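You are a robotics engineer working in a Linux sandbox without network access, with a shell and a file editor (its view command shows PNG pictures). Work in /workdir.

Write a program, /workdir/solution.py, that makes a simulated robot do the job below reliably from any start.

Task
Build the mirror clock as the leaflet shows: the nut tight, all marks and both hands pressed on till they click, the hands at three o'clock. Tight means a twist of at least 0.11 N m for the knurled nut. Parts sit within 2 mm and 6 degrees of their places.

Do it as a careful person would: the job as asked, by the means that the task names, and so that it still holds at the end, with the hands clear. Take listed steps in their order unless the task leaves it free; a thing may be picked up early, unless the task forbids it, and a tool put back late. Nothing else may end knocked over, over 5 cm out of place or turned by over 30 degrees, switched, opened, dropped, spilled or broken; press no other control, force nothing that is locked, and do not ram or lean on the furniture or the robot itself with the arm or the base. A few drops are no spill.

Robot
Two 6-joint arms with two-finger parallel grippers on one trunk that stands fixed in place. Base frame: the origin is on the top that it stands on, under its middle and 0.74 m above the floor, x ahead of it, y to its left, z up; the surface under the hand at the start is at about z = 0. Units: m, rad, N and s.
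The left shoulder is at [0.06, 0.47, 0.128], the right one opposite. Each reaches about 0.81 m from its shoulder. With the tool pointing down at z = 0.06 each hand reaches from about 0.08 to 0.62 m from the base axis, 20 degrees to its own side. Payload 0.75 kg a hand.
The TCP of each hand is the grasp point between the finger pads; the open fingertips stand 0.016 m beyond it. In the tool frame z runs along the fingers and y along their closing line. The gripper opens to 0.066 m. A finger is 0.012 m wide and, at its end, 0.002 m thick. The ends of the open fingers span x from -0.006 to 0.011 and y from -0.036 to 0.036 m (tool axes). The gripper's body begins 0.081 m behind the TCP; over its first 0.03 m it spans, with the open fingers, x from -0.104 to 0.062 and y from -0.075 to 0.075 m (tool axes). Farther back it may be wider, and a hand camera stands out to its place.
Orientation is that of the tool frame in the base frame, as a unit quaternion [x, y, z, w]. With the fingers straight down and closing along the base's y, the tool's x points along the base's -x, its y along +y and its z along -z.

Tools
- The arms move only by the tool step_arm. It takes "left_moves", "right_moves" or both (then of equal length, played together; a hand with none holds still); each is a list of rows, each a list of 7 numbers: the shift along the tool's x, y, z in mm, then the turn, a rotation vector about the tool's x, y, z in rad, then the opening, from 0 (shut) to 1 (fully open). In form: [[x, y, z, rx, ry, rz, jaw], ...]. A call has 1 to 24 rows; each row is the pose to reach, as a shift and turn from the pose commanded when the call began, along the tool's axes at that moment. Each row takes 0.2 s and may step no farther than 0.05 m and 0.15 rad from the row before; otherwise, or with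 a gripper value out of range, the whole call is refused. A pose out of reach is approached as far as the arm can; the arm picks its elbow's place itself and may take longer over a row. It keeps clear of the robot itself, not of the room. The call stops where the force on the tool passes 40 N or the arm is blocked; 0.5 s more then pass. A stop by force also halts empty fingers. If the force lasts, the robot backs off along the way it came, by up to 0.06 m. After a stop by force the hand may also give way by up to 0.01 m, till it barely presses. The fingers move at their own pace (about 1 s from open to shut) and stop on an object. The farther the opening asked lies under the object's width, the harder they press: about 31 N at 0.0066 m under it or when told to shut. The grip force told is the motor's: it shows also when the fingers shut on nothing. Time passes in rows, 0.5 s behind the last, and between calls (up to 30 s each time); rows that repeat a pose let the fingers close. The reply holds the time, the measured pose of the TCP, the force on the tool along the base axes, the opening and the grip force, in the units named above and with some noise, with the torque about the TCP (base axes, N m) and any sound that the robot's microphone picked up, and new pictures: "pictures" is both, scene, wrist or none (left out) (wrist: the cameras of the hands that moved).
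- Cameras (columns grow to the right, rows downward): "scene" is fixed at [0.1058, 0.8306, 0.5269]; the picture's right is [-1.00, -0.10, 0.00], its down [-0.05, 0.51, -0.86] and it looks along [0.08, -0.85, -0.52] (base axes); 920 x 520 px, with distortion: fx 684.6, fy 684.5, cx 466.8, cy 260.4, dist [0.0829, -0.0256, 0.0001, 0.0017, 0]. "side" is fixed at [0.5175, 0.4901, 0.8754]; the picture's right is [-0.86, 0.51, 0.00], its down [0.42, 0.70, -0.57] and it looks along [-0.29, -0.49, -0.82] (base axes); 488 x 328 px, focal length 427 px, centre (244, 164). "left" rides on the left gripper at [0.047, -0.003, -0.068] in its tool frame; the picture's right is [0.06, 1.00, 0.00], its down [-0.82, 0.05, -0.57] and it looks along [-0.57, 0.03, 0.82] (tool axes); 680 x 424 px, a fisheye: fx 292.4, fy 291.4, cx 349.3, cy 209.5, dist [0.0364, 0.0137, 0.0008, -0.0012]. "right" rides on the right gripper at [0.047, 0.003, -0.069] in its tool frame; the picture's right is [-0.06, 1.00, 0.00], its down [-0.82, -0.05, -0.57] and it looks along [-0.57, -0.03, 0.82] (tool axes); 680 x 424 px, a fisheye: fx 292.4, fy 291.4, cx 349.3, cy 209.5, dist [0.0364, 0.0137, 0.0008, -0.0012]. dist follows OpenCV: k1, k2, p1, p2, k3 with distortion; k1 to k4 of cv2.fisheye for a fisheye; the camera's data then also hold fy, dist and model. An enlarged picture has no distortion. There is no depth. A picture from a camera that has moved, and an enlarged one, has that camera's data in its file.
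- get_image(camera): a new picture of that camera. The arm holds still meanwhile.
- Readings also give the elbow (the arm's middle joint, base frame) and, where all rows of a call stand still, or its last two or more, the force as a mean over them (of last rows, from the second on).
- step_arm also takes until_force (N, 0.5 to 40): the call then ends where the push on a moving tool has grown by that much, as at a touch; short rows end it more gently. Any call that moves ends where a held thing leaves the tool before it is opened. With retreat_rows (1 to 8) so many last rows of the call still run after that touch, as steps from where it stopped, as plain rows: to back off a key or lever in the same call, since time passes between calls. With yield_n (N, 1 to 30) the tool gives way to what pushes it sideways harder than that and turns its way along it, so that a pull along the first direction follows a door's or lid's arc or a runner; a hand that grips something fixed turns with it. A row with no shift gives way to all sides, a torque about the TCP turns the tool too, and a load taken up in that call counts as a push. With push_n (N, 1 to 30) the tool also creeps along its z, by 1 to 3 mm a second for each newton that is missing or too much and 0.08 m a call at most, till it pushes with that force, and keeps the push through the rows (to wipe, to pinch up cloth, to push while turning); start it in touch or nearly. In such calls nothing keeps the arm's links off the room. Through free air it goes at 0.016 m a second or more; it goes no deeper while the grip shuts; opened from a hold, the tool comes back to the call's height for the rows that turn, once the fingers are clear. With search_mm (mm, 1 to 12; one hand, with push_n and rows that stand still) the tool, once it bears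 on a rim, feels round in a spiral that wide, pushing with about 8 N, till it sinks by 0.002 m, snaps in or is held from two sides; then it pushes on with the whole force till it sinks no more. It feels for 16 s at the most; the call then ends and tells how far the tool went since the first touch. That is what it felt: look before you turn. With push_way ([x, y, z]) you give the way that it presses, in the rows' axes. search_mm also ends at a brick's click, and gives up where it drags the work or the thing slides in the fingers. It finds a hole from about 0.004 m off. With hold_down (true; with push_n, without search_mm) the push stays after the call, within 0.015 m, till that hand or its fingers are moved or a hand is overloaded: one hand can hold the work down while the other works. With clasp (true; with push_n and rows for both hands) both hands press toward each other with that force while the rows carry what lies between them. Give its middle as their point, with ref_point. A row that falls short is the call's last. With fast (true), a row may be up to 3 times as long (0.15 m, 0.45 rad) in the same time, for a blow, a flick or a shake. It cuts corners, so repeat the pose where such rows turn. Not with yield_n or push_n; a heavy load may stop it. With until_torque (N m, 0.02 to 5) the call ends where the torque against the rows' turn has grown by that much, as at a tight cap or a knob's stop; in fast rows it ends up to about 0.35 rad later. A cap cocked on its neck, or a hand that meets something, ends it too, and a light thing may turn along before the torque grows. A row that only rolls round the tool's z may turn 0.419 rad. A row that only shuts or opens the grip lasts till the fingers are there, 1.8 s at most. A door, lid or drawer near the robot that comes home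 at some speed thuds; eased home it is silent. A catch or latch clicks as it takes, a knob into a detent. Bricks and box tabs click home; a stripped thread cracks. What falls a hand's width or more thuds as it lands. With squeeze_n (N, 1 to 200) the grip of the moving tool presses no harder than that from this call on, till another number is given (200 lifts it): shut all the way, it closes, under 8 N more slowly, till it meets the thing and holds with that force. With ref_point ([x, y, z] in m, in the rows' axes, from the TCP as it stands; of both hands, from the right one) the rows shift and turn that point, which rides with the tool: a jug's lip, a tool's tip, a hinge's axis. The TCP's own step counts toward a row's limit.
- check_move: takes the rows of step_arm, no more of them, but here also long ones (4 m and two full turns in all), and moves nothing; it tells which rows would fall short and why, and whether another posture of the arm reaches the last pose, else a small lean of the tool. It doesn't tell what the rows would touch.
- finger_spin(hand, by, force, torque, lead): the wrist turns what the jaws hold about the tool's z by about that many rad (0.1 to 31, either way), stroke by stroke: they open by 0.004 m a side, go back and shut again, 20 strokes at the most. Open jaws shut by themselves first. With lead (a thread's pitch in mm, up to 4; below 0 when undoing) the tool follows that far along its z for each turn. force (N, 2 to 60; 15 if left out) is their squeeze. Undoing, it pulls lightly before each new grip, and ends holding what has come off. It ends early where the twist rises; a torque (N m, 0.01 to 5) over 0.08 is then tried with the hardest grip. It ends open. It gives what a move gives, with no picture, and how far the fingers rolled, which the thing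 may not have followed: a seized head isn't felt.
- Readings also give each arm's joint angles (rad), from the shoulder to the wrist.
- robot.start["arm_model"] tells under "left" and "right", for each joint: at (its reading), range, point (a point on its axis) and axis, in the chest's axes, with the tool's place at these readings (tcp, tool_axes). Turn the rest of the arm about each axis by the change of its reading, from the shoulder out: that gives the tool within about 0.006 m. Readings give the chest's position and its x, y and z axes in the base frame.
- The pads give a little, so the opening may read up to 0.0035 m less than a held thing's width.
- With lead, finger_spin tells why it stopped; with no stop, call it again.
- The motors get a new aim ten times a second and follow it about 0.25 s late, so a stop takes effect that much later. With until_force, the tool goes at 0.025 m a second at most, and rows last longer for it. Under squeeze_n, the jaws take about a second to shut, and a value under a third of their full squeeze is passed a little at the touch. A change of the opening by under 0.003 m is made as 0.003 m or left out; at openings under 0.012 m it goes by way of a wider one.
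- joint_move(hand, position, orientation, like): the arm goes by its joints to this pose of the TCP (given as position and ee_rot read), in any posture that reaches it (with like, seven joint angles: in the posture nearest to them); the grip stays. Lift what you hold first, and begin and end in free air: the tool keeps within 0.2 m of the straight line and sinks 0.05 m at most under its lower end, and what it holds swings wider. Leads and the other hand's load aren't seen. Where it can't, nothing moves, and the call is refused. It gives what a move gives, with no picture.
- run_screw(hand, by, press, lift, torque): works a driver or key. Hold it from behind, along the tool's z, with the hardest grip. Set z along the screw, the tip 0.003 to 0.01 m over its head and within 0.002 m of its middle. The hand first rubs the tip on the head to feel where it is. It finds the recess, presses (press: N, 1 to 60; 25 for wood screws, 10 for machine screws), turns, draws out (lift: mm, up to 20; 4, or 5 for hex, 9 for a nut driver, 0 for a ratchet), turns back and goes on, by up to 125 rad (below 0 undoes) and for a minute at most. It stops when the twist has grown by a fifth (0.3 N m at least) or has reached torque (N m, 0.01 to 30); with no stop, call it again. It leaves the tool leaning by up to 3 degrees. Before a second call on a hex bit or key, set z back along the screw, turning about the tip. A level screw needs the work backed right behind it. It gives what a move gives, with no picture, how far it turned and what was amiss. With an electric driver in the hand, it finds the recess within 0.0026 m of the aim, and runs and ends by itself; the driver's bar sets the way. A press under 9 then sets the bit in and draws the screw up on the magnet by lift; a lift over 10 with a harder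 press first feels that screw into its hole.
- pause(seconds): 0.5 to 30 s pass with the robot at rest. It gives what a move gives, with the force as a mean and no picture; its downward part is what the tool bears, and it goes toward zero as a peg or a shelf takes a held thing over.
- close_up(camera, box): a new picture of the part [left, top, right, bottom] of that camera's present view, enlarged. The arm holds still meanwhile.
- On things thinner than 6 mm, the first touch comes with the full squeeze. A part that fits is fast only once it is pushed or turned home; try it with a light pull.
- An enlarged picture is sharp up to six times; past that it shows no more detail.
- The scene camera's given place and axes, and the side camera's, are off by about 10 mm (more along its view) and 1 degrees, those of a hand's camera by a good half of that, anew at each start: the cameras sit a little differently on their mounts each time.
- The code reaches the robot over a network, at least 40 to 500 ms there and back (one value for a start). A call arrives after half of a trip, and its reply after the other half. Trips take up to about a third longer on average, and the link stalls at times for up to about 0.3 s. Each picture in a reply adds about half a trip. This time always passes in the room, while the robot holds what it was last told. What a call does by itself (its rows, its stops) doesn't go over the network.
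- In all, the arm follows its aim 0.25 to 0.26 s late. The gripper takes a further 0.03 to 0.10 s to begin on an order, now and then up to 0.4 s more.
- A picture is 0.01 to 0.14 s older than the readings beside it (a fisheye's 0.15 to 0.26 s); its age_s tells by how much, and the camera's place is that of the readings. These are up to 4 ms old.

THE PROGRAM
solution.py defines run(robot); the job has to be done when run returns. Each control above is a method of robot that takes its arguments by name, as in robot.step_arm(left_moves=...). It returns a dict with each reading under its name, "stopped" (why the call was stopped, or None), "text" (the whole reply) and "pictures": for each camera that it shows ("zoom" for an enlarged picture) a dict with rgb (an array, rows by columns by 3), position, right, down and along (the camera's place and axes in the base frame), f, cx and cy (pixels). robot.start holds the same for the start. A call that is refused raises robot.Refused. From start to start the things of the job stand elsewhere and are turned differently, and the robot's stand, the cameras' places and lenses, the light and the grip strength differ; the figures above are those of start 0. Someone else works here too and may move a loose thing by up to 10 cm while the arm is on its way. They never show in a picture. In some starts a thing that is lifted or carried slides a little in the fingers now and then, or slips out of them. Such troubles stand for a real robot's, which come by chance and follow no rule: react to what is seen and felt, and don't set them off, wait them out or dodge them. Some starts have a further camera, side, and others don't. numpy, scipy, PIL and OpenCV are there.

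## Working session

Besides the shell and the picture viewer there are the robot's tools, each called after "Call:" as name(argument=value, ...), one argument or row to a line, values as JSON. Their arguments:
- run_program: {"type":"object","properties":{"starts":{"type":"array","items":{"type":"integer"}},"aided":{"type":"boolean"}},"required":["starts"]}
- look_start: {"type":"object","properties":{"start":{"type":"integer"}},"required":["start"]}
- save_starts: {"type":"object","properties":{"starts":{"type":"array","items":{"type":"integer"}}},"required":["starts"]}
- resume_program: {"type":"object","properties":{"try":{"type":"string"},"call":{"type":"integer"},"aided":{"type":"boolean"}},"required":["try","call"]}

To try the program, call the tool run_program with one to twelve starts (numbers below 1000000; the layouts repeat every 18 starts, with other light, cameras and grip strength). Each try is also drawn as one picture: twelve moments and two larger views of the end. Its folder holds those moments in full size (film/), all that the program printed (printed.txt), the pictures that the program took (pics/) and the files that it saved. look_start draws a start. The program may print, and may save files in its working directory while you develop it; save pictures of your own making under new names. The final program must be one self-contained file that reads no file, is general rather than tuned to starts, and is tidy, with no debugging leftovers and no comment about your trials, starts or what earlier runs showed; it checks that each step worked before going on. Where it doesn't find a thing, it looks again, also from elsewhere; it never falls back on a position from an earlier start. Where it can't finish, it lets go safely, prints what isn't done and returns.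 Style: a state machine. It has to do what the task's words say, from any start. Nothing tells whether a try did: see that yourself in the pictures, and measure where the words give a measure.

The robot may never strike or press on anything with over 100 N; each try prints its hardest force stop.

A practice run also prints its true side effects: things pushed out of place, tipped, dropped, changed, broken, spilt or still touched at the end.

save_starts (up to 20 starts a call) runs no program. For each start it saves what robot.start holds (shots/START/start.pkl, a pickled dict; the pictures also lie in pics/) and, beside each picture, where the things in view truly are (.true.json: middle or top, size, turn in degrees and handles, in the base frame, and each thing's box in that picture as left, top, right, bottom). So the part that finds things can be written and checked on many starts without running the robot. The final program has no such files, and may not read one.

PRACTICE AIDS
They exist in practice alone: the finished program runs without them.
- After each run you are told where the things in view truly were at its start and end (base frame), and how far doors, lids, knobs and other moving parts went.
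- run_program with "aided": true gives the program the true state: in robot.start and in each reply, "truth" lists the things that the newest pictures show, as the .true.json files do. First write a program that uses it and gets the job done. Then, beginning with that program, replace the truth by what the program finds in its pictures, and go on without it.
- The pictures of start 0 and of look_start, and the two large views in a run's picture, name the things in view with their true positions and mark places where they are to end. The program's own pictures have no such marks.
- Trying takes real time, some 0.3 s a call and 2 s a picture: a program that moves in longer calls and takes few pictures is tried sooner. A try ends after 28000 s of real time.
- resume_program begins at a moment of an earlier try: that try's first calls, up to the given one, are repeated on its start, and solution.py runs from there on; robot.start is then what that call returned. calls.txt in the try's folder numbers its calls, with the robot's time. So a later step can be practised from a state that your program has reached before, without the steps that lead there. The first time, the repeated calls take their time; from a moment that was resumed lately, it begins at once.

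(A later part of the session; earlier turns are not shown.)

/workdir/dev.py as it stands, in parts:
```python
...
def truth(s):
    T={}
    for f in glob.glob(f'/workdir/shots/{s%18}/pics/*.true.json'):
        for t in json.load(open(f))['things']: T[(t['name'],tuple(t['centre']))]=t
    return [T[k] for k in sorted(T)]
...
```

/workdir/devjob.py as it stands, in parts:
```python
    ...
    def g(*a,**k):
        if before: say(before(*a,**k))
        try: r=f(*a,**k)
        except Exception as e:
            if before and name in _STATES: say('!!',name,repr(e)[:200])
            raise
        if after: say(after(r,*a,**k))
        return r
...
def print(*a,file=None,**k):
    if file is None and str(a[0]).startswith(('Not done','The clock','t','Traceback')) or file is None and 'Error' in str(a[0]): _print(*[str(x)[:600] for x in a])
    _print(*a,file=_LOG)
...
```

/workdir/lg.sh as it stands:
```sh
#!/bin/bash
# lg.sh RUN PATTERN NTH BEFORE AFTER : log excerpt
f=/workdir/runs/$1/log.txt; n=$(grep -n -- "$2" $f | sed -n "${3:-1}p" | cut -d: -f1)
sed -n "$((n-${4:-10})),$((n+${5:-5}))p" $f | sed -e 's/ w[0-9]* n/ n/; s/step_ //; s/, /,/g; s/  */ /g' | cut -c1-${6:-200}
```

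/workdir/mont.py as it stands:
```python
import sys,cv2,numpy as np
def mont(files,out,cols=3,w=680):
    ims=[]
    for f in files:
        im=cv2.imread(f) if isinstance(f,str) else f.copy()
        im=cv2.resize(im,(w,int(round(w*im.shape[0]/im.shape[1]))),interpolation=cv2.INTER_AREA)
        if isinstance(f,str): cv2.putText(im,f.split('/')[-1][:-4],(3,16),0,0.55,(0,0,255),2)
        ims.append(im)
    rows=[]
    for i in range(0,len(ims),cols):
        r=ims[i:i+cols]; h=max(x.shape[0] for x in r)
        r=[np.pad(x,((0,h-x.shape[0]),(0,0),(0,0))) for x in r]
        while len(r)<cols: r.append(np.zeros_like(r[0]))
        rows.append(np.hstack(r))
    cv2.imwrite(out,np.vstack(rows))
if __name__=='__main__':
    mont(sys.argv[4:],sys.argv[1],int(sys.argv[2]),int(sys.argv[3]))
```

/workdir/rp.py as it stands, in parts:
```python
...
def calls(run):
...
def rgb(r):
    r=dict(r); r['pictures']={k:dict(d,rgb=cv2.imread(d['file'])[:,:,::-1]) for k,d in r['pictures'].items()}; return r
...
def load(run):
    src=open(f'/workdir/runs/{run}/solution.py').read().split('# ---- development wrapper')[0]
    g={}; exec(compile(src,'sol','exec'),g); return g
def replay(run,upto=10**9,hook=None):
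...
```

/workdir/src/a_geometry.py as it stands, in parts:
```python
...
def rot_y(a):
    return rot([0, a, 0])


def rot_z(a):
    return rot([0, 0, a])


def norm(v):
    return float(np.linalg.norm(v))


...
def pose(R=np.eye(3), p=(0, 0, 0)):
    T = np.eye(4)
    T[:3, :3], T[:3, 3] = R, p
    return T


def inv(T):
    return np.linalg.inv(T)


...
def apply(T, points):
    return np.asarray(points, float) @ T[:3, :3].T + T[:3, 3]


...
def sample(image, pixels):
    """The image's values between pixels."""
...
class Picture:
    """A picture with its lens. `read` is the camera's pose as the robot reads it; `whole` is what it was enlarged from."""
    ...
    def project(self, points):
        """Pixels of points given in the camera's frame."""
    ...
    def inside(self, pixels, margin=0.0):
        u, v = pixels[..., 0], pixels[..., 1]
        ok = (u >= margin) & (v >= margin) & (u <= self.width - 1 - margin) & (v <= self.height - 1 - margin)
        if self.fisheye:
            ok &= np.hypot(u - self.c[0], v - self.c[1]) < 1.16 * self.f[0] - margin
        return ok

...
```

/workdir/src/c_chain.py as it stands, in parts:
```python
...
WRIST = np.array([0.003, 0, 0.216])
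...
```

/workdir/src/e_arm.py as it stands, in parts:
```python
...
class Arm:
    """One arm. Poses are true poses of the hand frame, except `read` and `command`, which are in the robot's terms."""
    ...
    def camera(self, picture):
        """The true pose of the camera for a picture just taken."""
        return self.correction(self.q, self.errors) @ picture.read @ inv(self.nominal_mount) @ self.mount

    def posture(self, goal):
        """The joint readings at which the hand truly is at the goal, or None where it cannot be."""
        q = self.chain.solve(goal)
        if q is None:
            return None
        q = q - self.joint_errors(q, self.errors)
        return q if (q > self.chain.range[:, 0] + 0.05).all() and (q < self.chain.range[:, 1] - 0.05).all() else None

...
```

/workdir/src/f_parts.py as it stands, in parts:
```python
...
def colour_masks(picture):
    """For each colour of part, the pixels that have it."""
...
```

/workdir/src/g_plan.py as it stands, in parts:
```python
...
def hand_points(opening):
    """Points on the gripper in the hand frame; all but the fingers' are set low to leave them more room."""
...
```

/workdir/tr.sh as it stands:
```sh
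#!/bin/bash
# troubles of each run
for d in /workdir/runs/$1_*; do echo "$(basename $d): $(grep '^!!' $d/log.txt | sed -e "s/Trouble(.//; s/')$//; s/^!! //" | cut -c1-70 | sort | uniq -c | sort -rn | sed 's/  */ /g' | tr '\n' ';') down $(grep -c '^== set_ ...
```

```bash
cd /workdir && ./tr.sh 017; for s in 26; do grep -v '^  \[' runs/017_start$s/log.txt | grep -v '^   ' | cut -c1-200 | tail -50; done
```

```text
017_start19:  down 0 surv 1 short 0 cal max 4.0 v
017_start23:  down 0 surv 6 short 0 cal max 4.2 v
017_start24:  down 0 surv 4 short 0 cal max 3.7 v
017_start26:  down 0 surv 6 short 0 cal max 2.9 v
017_start29:  down 1 surv 2 short 0 cal max 3.7 v
017_start31:  down 0 surv 2 short 0 cal max 3.7 v
017_start32:  down 0 surv 6 short 0 cal max 1.7 v
017_start34:  1 insert the part does not go in; down 0 surv 1 short 0 cal max 2.6 v
held [-0.1, 0.0, -4.1] t1.6 y0.7
== check l hour hand t116 call82 w347
dial [305.0, 37.9, 35.8] t0.0 y-0.7
measure hour hand s0.84 [305.1, 38.4, 57.7] t0.8 y-90.7 guess-off [-0.4, 0.1, 0.8, -9.0, 10.7, 0.1]
seated [-0.4, 0.1, 0.8] t0.8 y0.0
== choose l hour hand t118 call86 w360
== survey l hour hand t118 call86 w360
glance r1[158,-153] o1[433,291] g1[184,-111] y2[270,185] things 4
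glance r1[62,156] r1[281,358] o1[435,290] g1[270,289] g1[158,373] y2[203,292] things 9
glance r1[279,357] r1[67,156] g1[268,287] g1[157,375] y2[272,182] y2[198,290] things 9
glance r1[159,-154] g1[184,-108] y2[384,-126] y2[266,-196] y2[308,-261] things 12
glance r1[347,-126] g1[189,-107] g1[227,-285] y2[383,-115] y2[308,-264] y2[159,-306] things 15
glance r1[160,-153] g1[186,-104] g1[225,-283] y2[160,-306] things 15
== choose r hour hand t146 call105 w427
== survey r hour hand t146 call105 w427
glance r1[160,-153] g1[183,-105] g1[222,-284] y2[265,-194] things 4
glance g1[226,-286] y2[310,-265] y2[159,-306] things 6
glance r1[161,-154] g1[186,-102] y2[160,-306] things 6
glance r1[275,361] o1[426,290] things 8
glance r1[280,359] r1[66,155] g1[186,-111] g1[157,374] y2[201,293] things 11
glance r1[277,357] o1[431,292] g1[267,288] things 12
== choose l hour hand t174 call124 w490
== survey l hour hand t174 call124 w490
glance r1[158,-153] r1[66,153] g1[185,-112] y2[272,185] things 4
glance g1[271,289] y2[276,183] y2[203,291] things 6
glance r1[278,356] g1[271,288] g1[156,374] y2[197,292] things 8
glance r1[66,150] r1[159,-154] g1[186,-109] g1[224,-287] y2[307,-260] y2[268,-197] things 11
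glance r1[159,-152] g1[190,-107] y2[160,-305] things 12
glance r1[160,-153] g1[225,-284] g1[185,-105] y2[269,-193] y2[161,-306] things 12
== choose r hour hand t208 call144 w574
== survey r hour hand t208 call144 w574
glance r1[159,-154] g1[184,-107] y2[384,-126] y2[266,-196] y2[308,-260] things 5
glance r1[345,-127] g1[190,-107] g1[227,-285] y2[383,-116] y2[308,-264] y2[160,-305] things 8
glance r1[160,-152] g1[186,-104] g1[225,-283] y2[160,-306] things 8
glance r1[158,-151] o1[432,291] g1[183,-111] y2[270,185] things 10
glance r1[61,156] r1[280,358] o1[434,290] g1[270,289] g1[158,373] y2[202,292] things 15
glance r1[279,357] r1[67,156] g1[268,288] g1[157,375] y2[271,182] y2[199,291] things 15
== choose l hour hand t235 call163 w633
== survey l hour hand t235 call163 w633
glance r1[274,361] o1[426,289] things 2
glance r1[280,359] r1[65,155] g1[186,-112] g1[157,374] y2[201,293] things 6
glance r1[277,357] o1[431,292] g1[266,288] things 7
glance r1[160,-153] g1[183,-105] g1[222,-284] y2[265,-194] things 10
glance g1[227,-285] y2[310,-265] y2[159,-305] things 12
glance r1[161,-153] g1[185,-102] y2[160,-306] things 12
== choose r hour hand t263 call182 w683
== give_up r hour hand t263 call182 w683
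== finish r hour hand t266 call183 w684
Not done: minute hand
t269 calls 184 pics 56
```

```bash
cd /workdir && for s in 24 29 34 19 31; do echo "#### $s"; grep -E '^(seated|XX|!!|== (press|adjust|give_up))|snap' runs/017_start$s/log.txt | sed -e 's/ w[0-9]* n/ n/; s/step_ //; s/, /,/g; s/  */ /g' | cut -c1-120 | sed 's/^== \([a-z_]*\).*/<\1>/; s/^ \[.*F \(\[[^]]*\]\).*snap.*/snap\1/' | tr '\n' ' '; echo; done
```

```text
#### 24
seated [-0.3,-0.0,1.6] t0.2 y-0.5 <press> snap[2.7,-6.7,13.8] seated [-0.4,0.1,0.5] t0.4 y-0.3 seated [-0.5,0.2,1.6] t2.5 y-0.7 <press> snap[0.1,-1.1,34.7] seated [-0.2,0.3,-0.3] t0.4 y1.8 XX step 1 <adjust> seated [-0.2,0.4,-0.5] t0.6 y-7.9 <adjust> seated [-0.2,0.4,-0.5] t0.6 y-7.9 <adjust> seated [-0.2,0.4,-0.4] t0.5 y-7.9 <give_up> 
#### 29
seated [-0.0,-0.5,2.0] t1.4 y0.2 <press> snap[-2.5,-4.1,12.2] seated [0.0,-0.4,0.8] t1.0 y0.2 seated [-0.4,0.2,1.7] t2.5 y-1.1 <press> snap[-0.2,-0.6,24.3] seated [-0.2,0.3,-0.4] t0.7 y0.1 XX step 1 <adjust> seated [-0.3,0.4,-0.4] t1.1 y-9.4 <adjust> seated [-0.2,0.3,-0.4] t0.8 y-9.6 <adjust> seated [-0.2,0.4,-0.4] t0.8 y-9.5 <give_up> 
#### 34
seated [-0.4,0.1,1.7] t0.7 y0.6 <press> snap[-1.5,1.6,13.1] seated [-0.6,0.1,1.3] t1.0 y0.7 !! insert Trouble('the part does not go in') seated [-0.3,0.3,1.5] t1.9 y-18.3 seated [-0.4,0.2,1.4] t2.2 y-4.9 seated [-0.4,0.2,1.7] t2.3 y-1.6 <press> snap[0.0,0.3,17.5] seated [-0.3,0.3,-0.5] t0.7 y-0.9 XX step 1 <adjust> seated [-0.2,0.4,-0.6] t0.8 y-10.6 <adjust> seated [-0.2,0.4,-0.5] t0.8 y-10.6 <adjust> seated [-0.2,0.4,-0.6] t0.7 y-10.6 <give_up> 
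#### 19
seated [-0.5,0.1,1.8] t0.4 y0.1 <press> snap[-2.9,6.6,19.7] seated [-0.5,0.2,1.1] t0.7 y0.2 seated [-0.4,0.1,1.5] t1.8 y0.9 <press> snap[2.0,4.1,19.1] seated [-0.3,0.2,-0.6] t0.8 y2.9 XX step 1 <adjust> seated [-0.3,0.2,-0.2] t0.9 y-6.7 <adjust> seated [-0.3,0.2,-0.3] t0.9 y-6.7 <adjust> seated [-0.3,0.2,-0.3] t1.0 y-6.7 <give_up> 
#### 31
seated [-0.3,0.2,0.6] t0.3 y-0.4 <press> snap[5.3,-10.0,24.1] seated [-0.3,0.1,0.0] t0.3 y-0.7 seated [-0.4,0.3,1.5] t2.1 y-1.9 <press> snap[-3.6,-3.7,12.1] seated [-0.2,0.3,-0.3] t0.4 y0.3 XX step 1 <adjust> seated [-0.3,0.3,-0.5] t1.0 y-9.2 <adjust> seated [-0.3,0.3,-0.3] t1.0 y-9.2 <adjust> seated [-0.2,0.4,-0.3] t0.9 y-9.2 <give_up> 
```

```bash
cd /workdir && cat > st_ins.py <<'E'
import sys,glob,re,collections
D=collections.defaultdict(list)
for pre in sys.argv[1:]:
  for f in sorted(glob.glob(f'runs/{pre}_*/log.txt')):
    cur=None
    for l in open(f):
        if l.startswith('== '):
            if cur: D[cur[0]].append(cur[1:])
            cur=None
            m=re.match(r'== insert . (\w+)( hand)?',l)
            if m: cur=[m.group(1)+(m.group(2) or ''),0,None,False]
        elif cur:
            if l.startswith('   bear 1 off'):
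                cur[1]+=1
                if cur[2] is None: cur[2]=eval(l.split('off')[1])[:3]
            if 'snap' in l: cur[3]=True
for k,v in D.items():
    print(k,len(v),'wiggles',sorted(collections.Counter(x[0] for x in v).items()),'clicked in grip',sum(x[2] for x in v))
    if 'hand' in k or k in('rosette','nut'): print('   ',[(x[0],x[1]) for x in v if x[0]])
E
python3 st_ins.py 016 017; grep -A22 -m1 '== adjust' runs/017_start19/log.txt | tail -1;  ./lg.sh 017_start19 '== adjust' 1 -17 32 150
```

```text
red 44 wiggles [(0, 27), (1, 17)] clicked in grip 30
yellow 40 wiggles [(0, 37), (1, 2), (3, 1)] clicked in grip 19
green 40 wiggles [(0, 34), (1, 6)] clicked in grip 26
rosette 10 wiggles [(0, 10)] clicked in grip 0
    []
nut 9 wiggles [(0, 8), (1, 1)] clicked in grip 0
    [(1, [-0.1, 0.4, 6.9])]
hour hand 16 wiggles [(0, 14), (1, 2)] clicked in grip 7
    [(1, [-0.6, -0.3, 6.6]), (1, [-0.4, 0.3, 4.4])]
minute hand 18 wiggles [(0, 10), (1, 4), (5, 4)] clicked in grip 6
    [(5, [0.3, -0.8, 5.0]), (5, [-1.6, 0.6, 6.3]), (1, [-1.4, -0.7, 0.9]), (5, [0.3, -0.8, 5.7]), (1, [-1.2, -0.8, 5.0]), (1, [-0.4, -1.3, 3.9]), (5, [0.1, -0.9, 6.4]), (1, [-0.6, -0.8, 6.1])]
  [170 step_ r t230 w710 n1]  [211.9  -8.9  86.6] F [1.1, 3.9, 1.0] w 0.0284 0.1  ./lg.sh: line 4: n--17: arithmetic syntax error in expression (error token is "17")
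```

```bash
cd /workdir && for s in 29 31 24; do grep -E '^== (survey|look|insert)' runs/017_start$s/log.txt | cut -c1-40 | tr '\n' ';'; echo; done; cat > capsurv.py <<'E'
"""captures all glance pictures of runs with the state: my/glances_RUN.pkl"""
import rp,sys,pickle,time,numpy as np
for run in sys.argv[1:]:
    out=[]; st={'s':None}
    def hook(g,job):
        for nm in('survey','look','recover'):
            def mk(f,nm):
                def w(s):
                    st['s']=nm
                    return f(s)
                w.__name__=nm; return w
            setattr(g['Job'],nm,mk(getattr(g['Job'],nm),nm))
        gl=g['Job'].glance
        def gl2(s):
            b=gl(s); r=s.robot; k=r.n
            while r.C[k][0]!='get_image': k-=1
            out.append(dict(n=r.n,state=st['s'],side=s.arm.side,whole=list(r.C[k][2]['pictures'].values())[0],cam=s.arm.camera(s.arm.picture),dial=s.dial,done=[x.name for x in s.done],tries=s.tries['survey']))
            return b
        g['Job'].glance=gl2
    try: rp.replay(run,hook=hook)
    except AssertionError as e: print('diverged',e)
    pickle.dump(out,open(f'my/glances_{run}.pkl','wb')); print(run,len(out),flush=True)
E
(OMP_NUM_THREADS=1 python3 capsurv.py 017_start{23,24,26,29,31,32,34,19} 016_start{18,20} > /tmp/c1.txt 2>&1 &) ; OMP_NUM_THREADS=1 python3 capsurv.py 016_start{25,27,19,34} 2>&1 | grep '^01'; sleep 10; grep '^01' /tmp/c1.txt; ls shots | head -50 | tr '\n' ' '; sed -n 1,40p dev.py
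```

```text
== survey l  t50 call33 w133;== survey r  t77 call52 w205;== look l hour hand t104 call71 w272 at ;== look r hour hand t136 call95 w376 at ;== insert r hour hand t159 call112 w446;== look r minute hand t189 call141 w552 ;== insert r minute hand t211 call158 w61;
== survey l  t63 call33 w163;== survey r  t96 call52 w249;== look l hour hand t130 call71 w338 at ;== insert l hour hand t155 call88 w412;== look r minute hand t206 call120 w570 ;== insert r minute hand t231 call137 w63;
== survey l  t51 call33 w138;== survey r  t78 call52 w214;== survey l  t105 call71 w284;== look l hour hand t142 call92 w377 at ;== insert l hour hand t163 call110 w446;== survey l hour hand t198 call144 w579;== look r minute hand t226 call163 w636 ;== insert r minute hand t253 call187 w69;
016_start25 29
016_start27 24
016_start19 43
016_start34 40
017_start23 6
017_start24 6
017_start26 6
017_start29 6
017_start31 6
017_start32 6
017_start34 6
017_start19 6
016_start18 26
016_start20 182
0 1 10 11 12 13 14 15 16 17 2 3 4 5 6 7 8 9 import sys,glob,json,pickle,os
import numpy as np, cv2
from scipy.optimize import least_squares
from scipy.spatial import cKDTree
np.set_printoptions(precision=4,suppress=True,linewidth=170)
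for _f in sorted(glob.glob('/workdir/src/[a-y]_*.py')): exec(compile(open(_f).read(),_f,'exec'))
from mont import mont
def loadpic(f):
    f=f[:-4] if f.endswith('.png') else f
    d=json.load(open(f+'.json')); d['rgb']=cv2.imread(f+'.png')[:,:,::-1]
    return Picture(d)
def rectify(pic,cam,z,cx,cy,half=0.125,res=0.00025):
    n=int(2*half/res); g=(np.arange(n)-(n-1)/2)*res
    P=np.stack(np.broadcast_arrays(cx-g[:,None],cy-g[None,:],z),-1)
    uv=pic.project(apply(inv(cam),P)).astype(np.float32)
    return cv2.remap(pic.rgb,uv[...,0],uv[...,1],cv2.INTER_CUBIC)
def truth(s):
    T={}
    for f in glob.glob(f'/workdir/shots/{s%18}/pics/*.true.json'):
        for t in json.load(open(f))['things']: T[(t['name'],tuple(t['centre']))]=t
    return [T[k] for k in sorted(T)]
def calls(run):
    out=[]; f=open(f'/workdir/runs/{run}/calls.pkl','rb')
    pics=sorted(x for x in glob.glob(f'/workdir/runs/{run}/pics/*.png') if not os.path.basename(x).startswith('000_'))
    pics.sort(key=lambda x:int(os.path.basename(x).split('_')[0]))
    k=0
    while True:
        try: c=pickle.load(f)
        except EOFError: break
        if c[0]!='start':
            for n in c[2]['pictures']:
                if k<len(pics): c[2]['pictures'][n]['file']=pics[k]
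                k+=1
        out.append(c)
    return out
def picof(r):
    d=dict(list(r['pictures'].values())[0]); d['rgb']=cv2.imread(d['file'])[:,:,::-1]; return Picture(d)
def readpose(r,side): return pose(Rotation.from_quat(r[side+'_ee_rot']).as_matrix(),r[side+'_position'])
class Stub: pass
def withrgb(r):
```

```bash
cd /workdir && sed -i "s/    def hook(g,job):/    def hook(g,job):\n        if run.startswith('017'): job.todo=[s for s in job.todo if s.kind.is_hand]/" capsurv.py && OMP_NUM_THREADS=1 python3 capsurv.py 017_start{23,24,26,29,31,32} 2>&1 | grep '^01' | tr '\n' ' '; cat > /tmp/v.py <<'E'
from dev import *
def pic(d,whole=None): return Picture(dict(d,rgb=cv2.imread(d['file'])[:,:,::-1]),whole)
rows=[]
for run,name in [(26,'minute hand'),(32,'minute hand'),(23,'minute hand'),(24,'hour hand'),(29,'hour hand'),(31,'hour hand')]:
    t=[t for t in truth(run) if t['name']==name][0]; c=np.array(t['centre']); ims=[]
    for l in pickle.load(open(f'my/glances_017_start{run}.pkl','rb'))[:12]:
        p=pic(l['whole']); x=apply(inv(l['cam']),c); u=p.project(x)
        if not p.inside(u,10) or norm(x)>0.5: continue
        m=colour_masks(p)['yellow' if name[0]=='m' else 'white']
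        a=cv2.getRectSubPix(p.rgb[:,:,::-1].copy(),(100,100),tuple(map(float,u))); b=cv2.getRectSubPix(np.uint8(m)*255,(100,100),tuple(map(float,u)))
        im=cv2.resize(np.hstack([a,np.dstack([b]*3)]),None,fx=1.6,fy=1.6); cv2.putText(im,f"{run} {l['n']} d{norm(x):.2f}",(162,12),0,0.45,(0,255,0)); ims.append(im)
    ims=(ims+[np.zeros((160,320,3),np.uint8)]*5)[:5]; rows.append(np.hstack(ims))
cv2.imwrite('my/v.png',np.vstack(rows))
E
PYTHONPATH=. python3 /tmp/v.py
```

```text
017_start23 7 017_start24 19 017_start26 37 017_start29 14 017_start31 13 017_start32 37 Traceback (most recent call last):
  File "/tmp/v.py", line 1, in <module>
    from dev import *
  File "/workdir/dev.py", line 2, in <module>
    import numpy as np, cv2
ModuleNotFoundError: No module named 'cv2'
```

View /workdir/my/v.png

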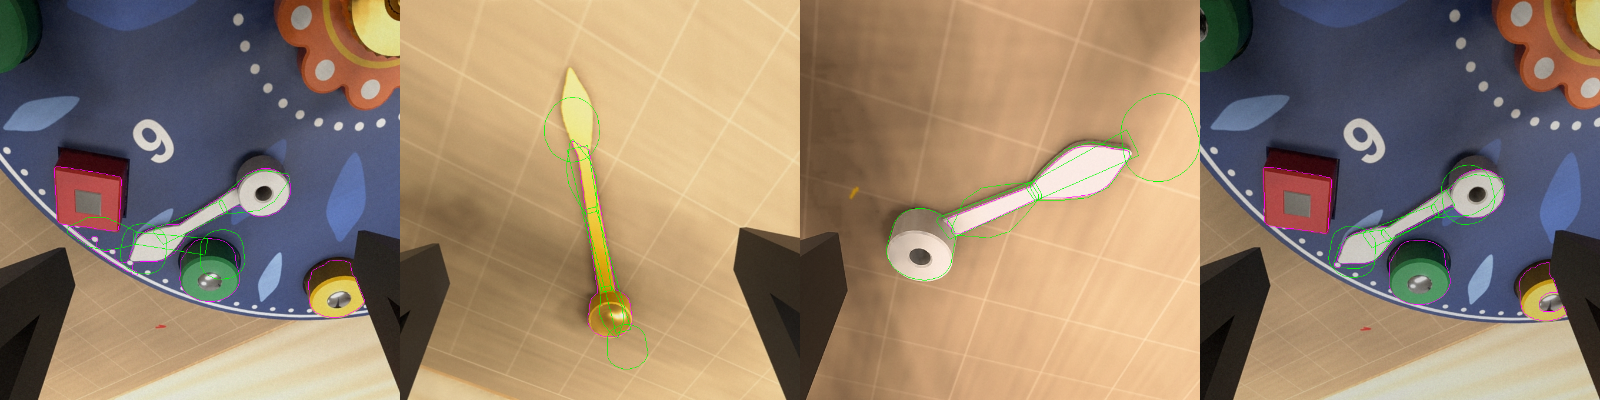

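```bash
cd /workdir && cp /tmp/v.py v_tmp.py && python3 v_tmp.py
```

```text
(no output)
```

View /workdir/my/v.png

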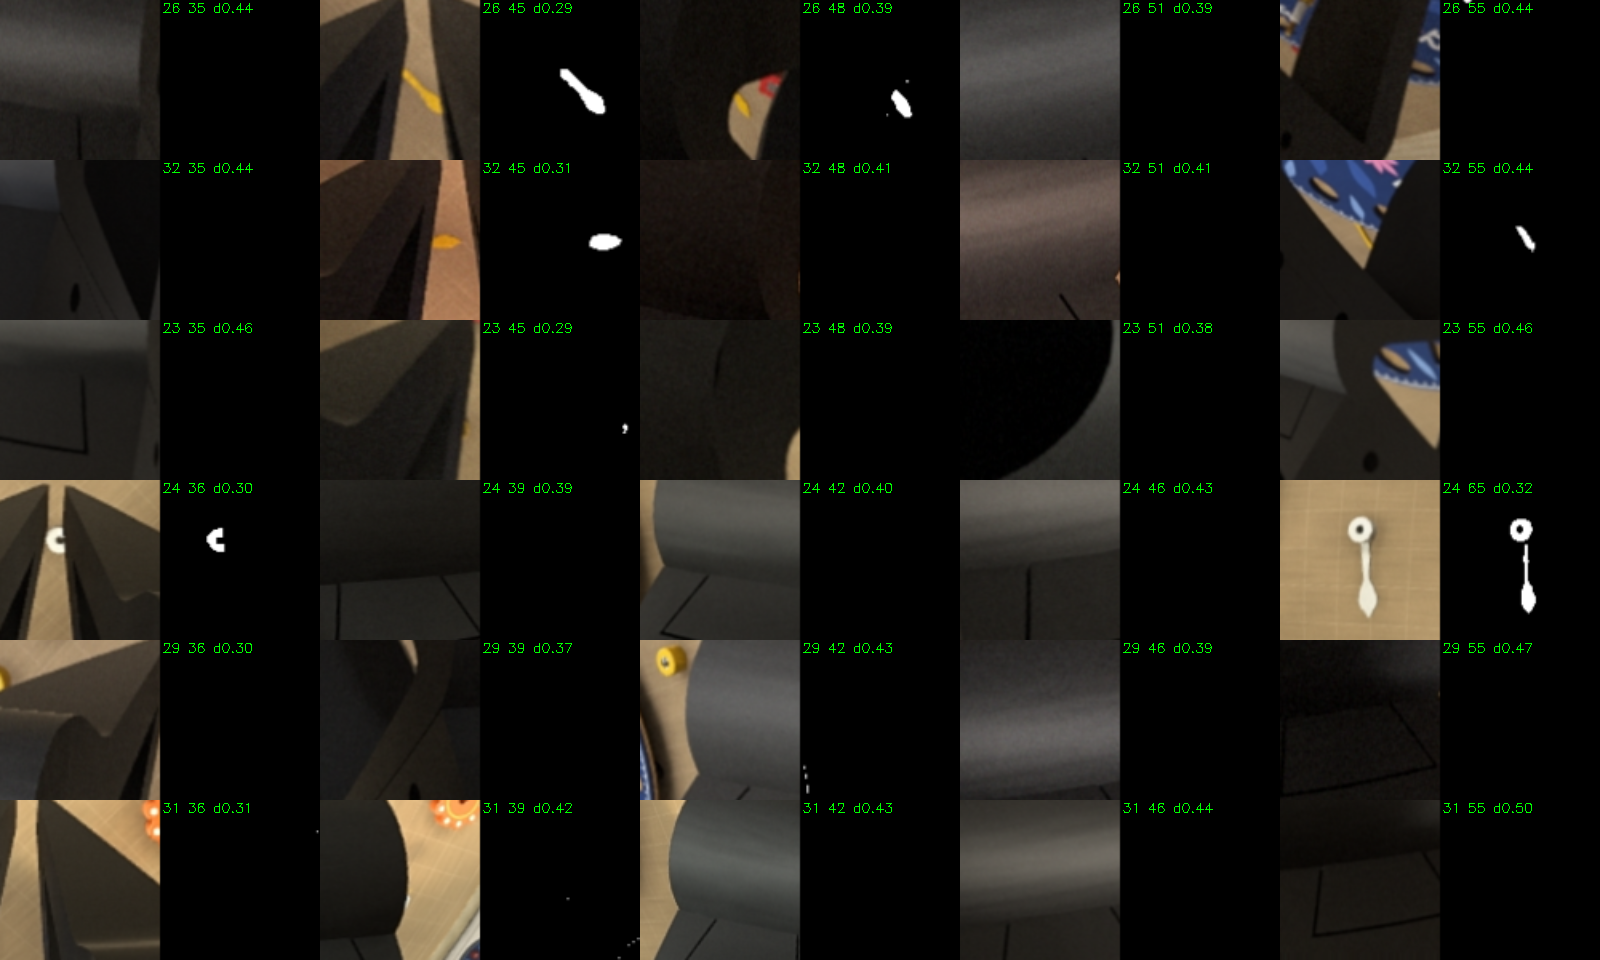

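```bash
cd /workdir && cat > v_tmp.py <<'E'
from dev import *
import glob
def pic(d,whole=None): return Picture(dict(d,rgb=cv2.imread(d['file'])[:,:,::-1]),whole)
L=pickle.load(open('my/glances_017_start26.pkl','rb'))
ims=[cv2.resize(cv2.imread(l['whole']['file']),None,fx=0.75,fy=0.75) for l in L[:6]]
cv2.imwrite('my/v.png',np.vstack([np.hstack(ims[:3]),np.hstack(ims[3:])]))
P=np.array([t['centre'] for s in range(18) for t in truth(s) if 'mark' in t['name'] or t['name'] in('hour hand','minute hand','knurled nut','centre rosette')])
print(P.min(0),P.max(0))
for nm in('hour hand','minute hand','knurled nut','centre rosette'):
    P=np.array([t['centre'] for s in range(18) for t in truth(s) if t['name']==nm]); print(nm,P.min(0),P.max(0))
E
python3 v_tmp.py
```

```text
[-0.007 -0.467  0.005] [0.437 0.444 0.016]
hour hand [0.261 0.081 0.013] [0.41  0.241 0.013]
minute hand [ 0.294 -0.335  0.015] [ 0.422 -0.137  0.015]
knurled nut [ 0.229 -0.453  0.009] [ 0.381 -0.195  0.013]
centre rosette [0.285 0.161 0.005] [0.437 0.383 0.013]
```

View /workdir/my/v.png

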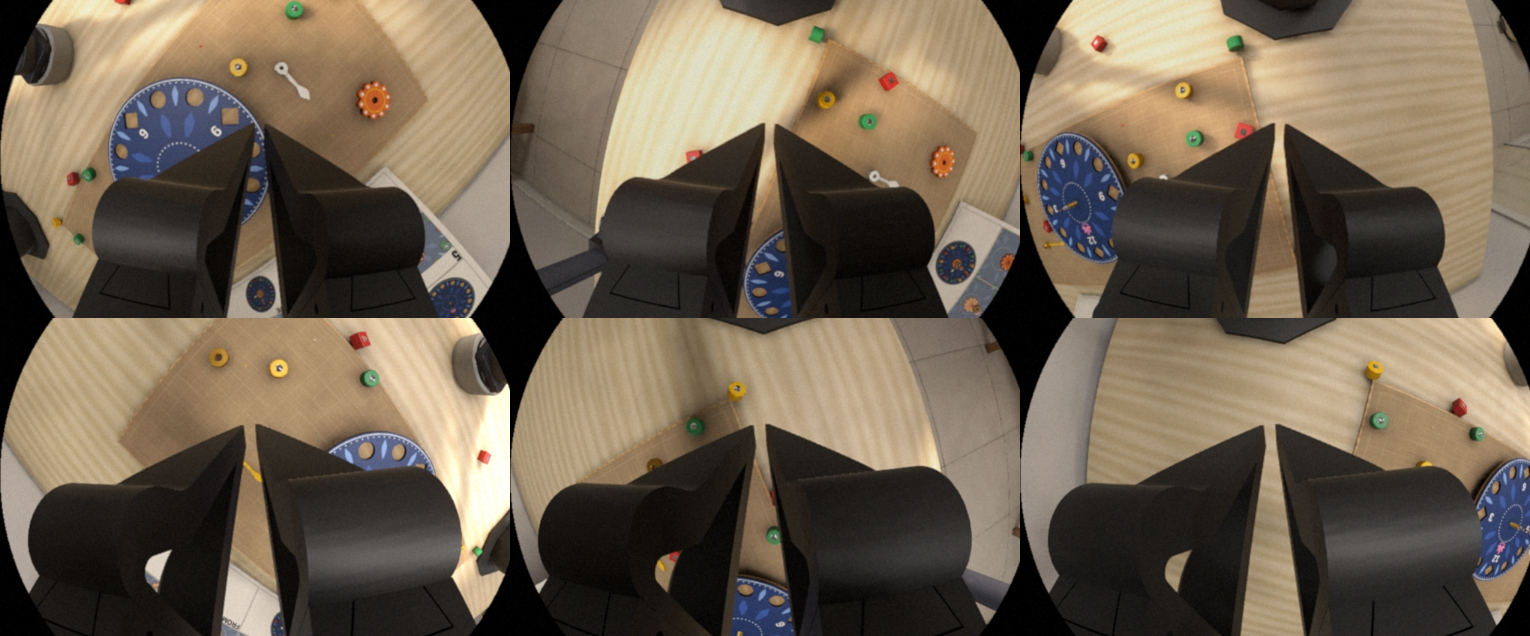

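```bash
cd /workdir && cat > cover.py <<'E'
from dev import *
import rp,glob,itertools
# occlusion masks
masks={}
for side in('left','right'):
  for tag,wd in(('shut',0.004),('open',0.066)):
    ms=[]
    for run in [f'016_start{s}' for s in (18,19,20,24,25,26,27,29,32,34)]:
        ims=[]; w=None
        for name,kw,r in rp.calls(run):
            if side+'_width' in r: w=r[side+'_width']
            if name=='get_image' and kw['camera']==side and abs(w-wd)<0.002 and len(ims)<8:
                d=r['pictures'][side]; ims.append(cv2.imread(d['file']).max(2))
        if len(ims)>=3:
            m=np.uint8(np.max(ims,0)<95); m=cv2.morphologyEx(m,cv2.MORPH_CLOSE,np.ones((15,15),np.uint8)); ms.append(m)
    masks[side,tag]=np.mean(ms,0); print(side,tag,len(ms))
cv2.imwrite('my/v.png',cv2.resize(np.vstack([np.hstack([masks[s,t] for t in('shut','open')]) for s in('left','right')])*255,None,fx=.5,fy=.5))
pickle.dump((masks,d),open('my/masks.pkl','wb'))
E
python3 cover.py
```

```text
left shut 10
left open 10
right shut 10
right open 10[ WARN:0@4.849] global loadsave.cpp:1063 imwrite_ Unsupported depth image for selected encoder is fallbacked to CV_8U.
```

View /workdir/my/v.png

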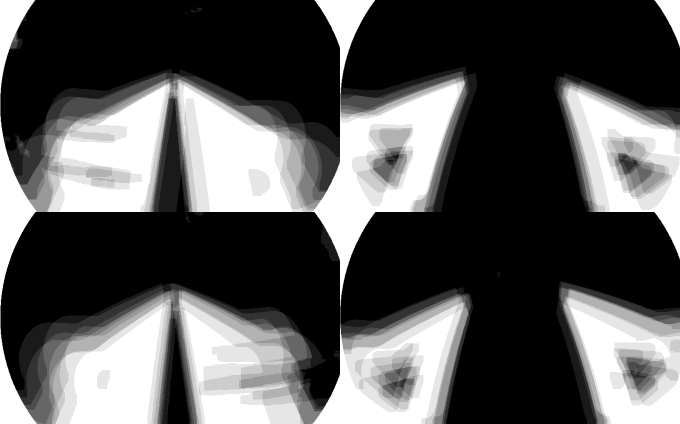

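```bash
cd /workdir && cat > cover2.py <<'E'
from dev import *
import rp,itertools
masks,d=pickle.load(open('my/masks.pkl','rb'))
C=rp.calls('016_start18'); 
class R: start=rp.rgb(C[0][2])
arms=[Arm(R,s) for s in('left','right')]
pic=Picture(R.start['pictures']['left'])
P=np.array([t['centre'] for s in range(18) for t in truth(s) if 'mark' in t['name'] or t['name'] in('hour hand','minute hand','knurled nut','centre rosette')])
xs,ys=np.arange(-0.08,0.56,0.01),np.arange(-0.6,0.6,0.01)
Gd=np.stack(np.broadcast_arrays(xs[:,None],ys[None,:],0.014),-1)
dist=cKDTree(P[:,:2]).query(Gd[...,:2])[0]
W=np.where(dist<0.03,1,np.where(dist<0.1,0.3,0))
span=np.minimum(*[np.linalg.norm(Gd[...,:2]-a.chain.shoulder[:2],axis=-1) for a in arms]); W=W*(span>0.1)*(np.linalg.norm(Gd[...,:2],axis=-1)>0.06)
def vis(arm,view,tag):
    b,s,z,h,l=view
    T=pose(rot_z(b*arm.sign),arm.chain.shoulder*[1,1,0])@pose(rot_z(h*arm.sign)@rot_y(l),[s,0,z])
    w=apply(T,WRIST)-arm.chain.shoulder
    if norm(w)>0.585 or arm.posture(T) is None: return None
    pts=apply(T,hand_points(0.066))
    if np.linalg.norm(pts[:,:2],axis=1).min()<0.09 or pts[:,0].max()>0.46 or (np.abs(pts[:,1]+0.0)<0.06)[pts[:,0]<0.06].any(): return None
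    cam=T@arm.mount; x=apply(inv(cam),Gd); u=pic.project(x)
    ok=pic.inside(u,4)&(x[...,2]>0)&(sample(masks[arm.side,tag],u)<0.15)
    ok=cv2.erode(np.uint8(ok),np.ones((5,5),np.uint8))>0
    r=np.linalg.norm(x,axis=-1)
    return ok*np.clip((0.46-r)/0.1,0,1)
def both(view,tag):
    v=[vis(a,view,tag) for a in arms]
    return None if v[0] is None or v[1] is None else v
def show(cov): 
    return np.uint8(np.dstack([np.clip(cov/2,0,1)*255,np.clip(cov,0,1)*255,W*255]))[::-1,::-1]
old=[(-0.85,0.40,0.2,0,0.3),(-1.25,0.25,0.2,0,0.45),(-0.3,0.23,0.2,0,0.45)]
cov=sum(sum(both(v,'shut')) for v in old); ims=[show(cov)]; print('old',(W*(cov>=1)).sum()/W.sum())
cands=[]
for view in itertools.product((-1.6,-1.3,-1.0,-0.75,-0.5,-0.25,0.0),(0.22,0.3,0.38,0.44),(0.2,),(-1.0,-0.5,0,0.5,1.0),(-0.3,0,0.2,0.4)):
    v=both(view,'open')
    if v: cands.append((view,v[0]+v[1]))
print(len(cands))
def score(c,pw): return (W*(1-pw**c)).sum()/W.sum()
base=0*W; allv=[]
for rnd in range(3):
    pw=0.15
    cur=[]
    for k in range(4): cur.append(max(cands,key=lambda c:score(sum(x[1] for x in cur)+c[1],pw)+ 0.5*score(base+sum(x[1] for x in cur)+c[1],0.5)-0.002*abs(c[0][3])-(c[0] in allv)))
    for it in range(3):
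      for k in range(4):
        rest=sum(x[1] for j,x in enumerate(cur) if j!=k); cur[k]=max(cands,key=lambda c:score(rest+c[1],pw)+0.5*score(base+rest+c[1],0.5)-0.002*abs(c[0][3])-(c[0] in allv))
    cov=sum(x[1] for x in cur); base=base+cov; allv+=[c[0] for c in cur]
    print(sorted(c[0] for c in cur),'once',(W*(cov>=0.99)).sum()/W.sum(),'twice',(W*(cov>=1.9)).sum()/W.sum(),'cum',(W*(base>=0.99)).sum()/W.sum()); ims.append(show(cov))
cv2.imwrite('my/v.png',cv2.resize(np.vstack([np.hstack(ims[:2]),np.hstack(ims[2:])]),None,fx=4,fy=4,interpolation=0))
E
python3 cover2.py
```

```text
old 0.6233924505307719
333
[(-1.3, 0.38, 0.2, -0.5, 0.4), (-1.0, 0.3, 0.2, 0, 0.4), (-0.75, 0.22, 0.2, 0.5, 0.4), (-0.5, 0.22, 0.2, -0.5, 0.4)] once 0.9137615855809627 twice 0.7008434623649016 cum 0.9137615855809627
[(-1.0, 0.22, 0.2, -0.5, 0.4), (-1.0, 0.22, 0.2, 0.5, 0.4), (-1.0, 0.3, 0.2, -0.5, 0.4), (-0.75, 0.3, 0.2, 0, 0.4)] once 0.9224848465411627 twice 0.6660145601488084 cum 0.9890317821750424
[(-1.3, 0.22, 0.2, -0.5, 0.4), (-1.0, 0.22, 0.2, 0, 0.4), (-0.75, 0.3, 0.2, -0.5, 0.4), (-0.75, 0.3, 0.2, 0.5, 0.4)] once 0.9281613803277635 twice 0.609281293095154 cum 0.9992303005035117
```

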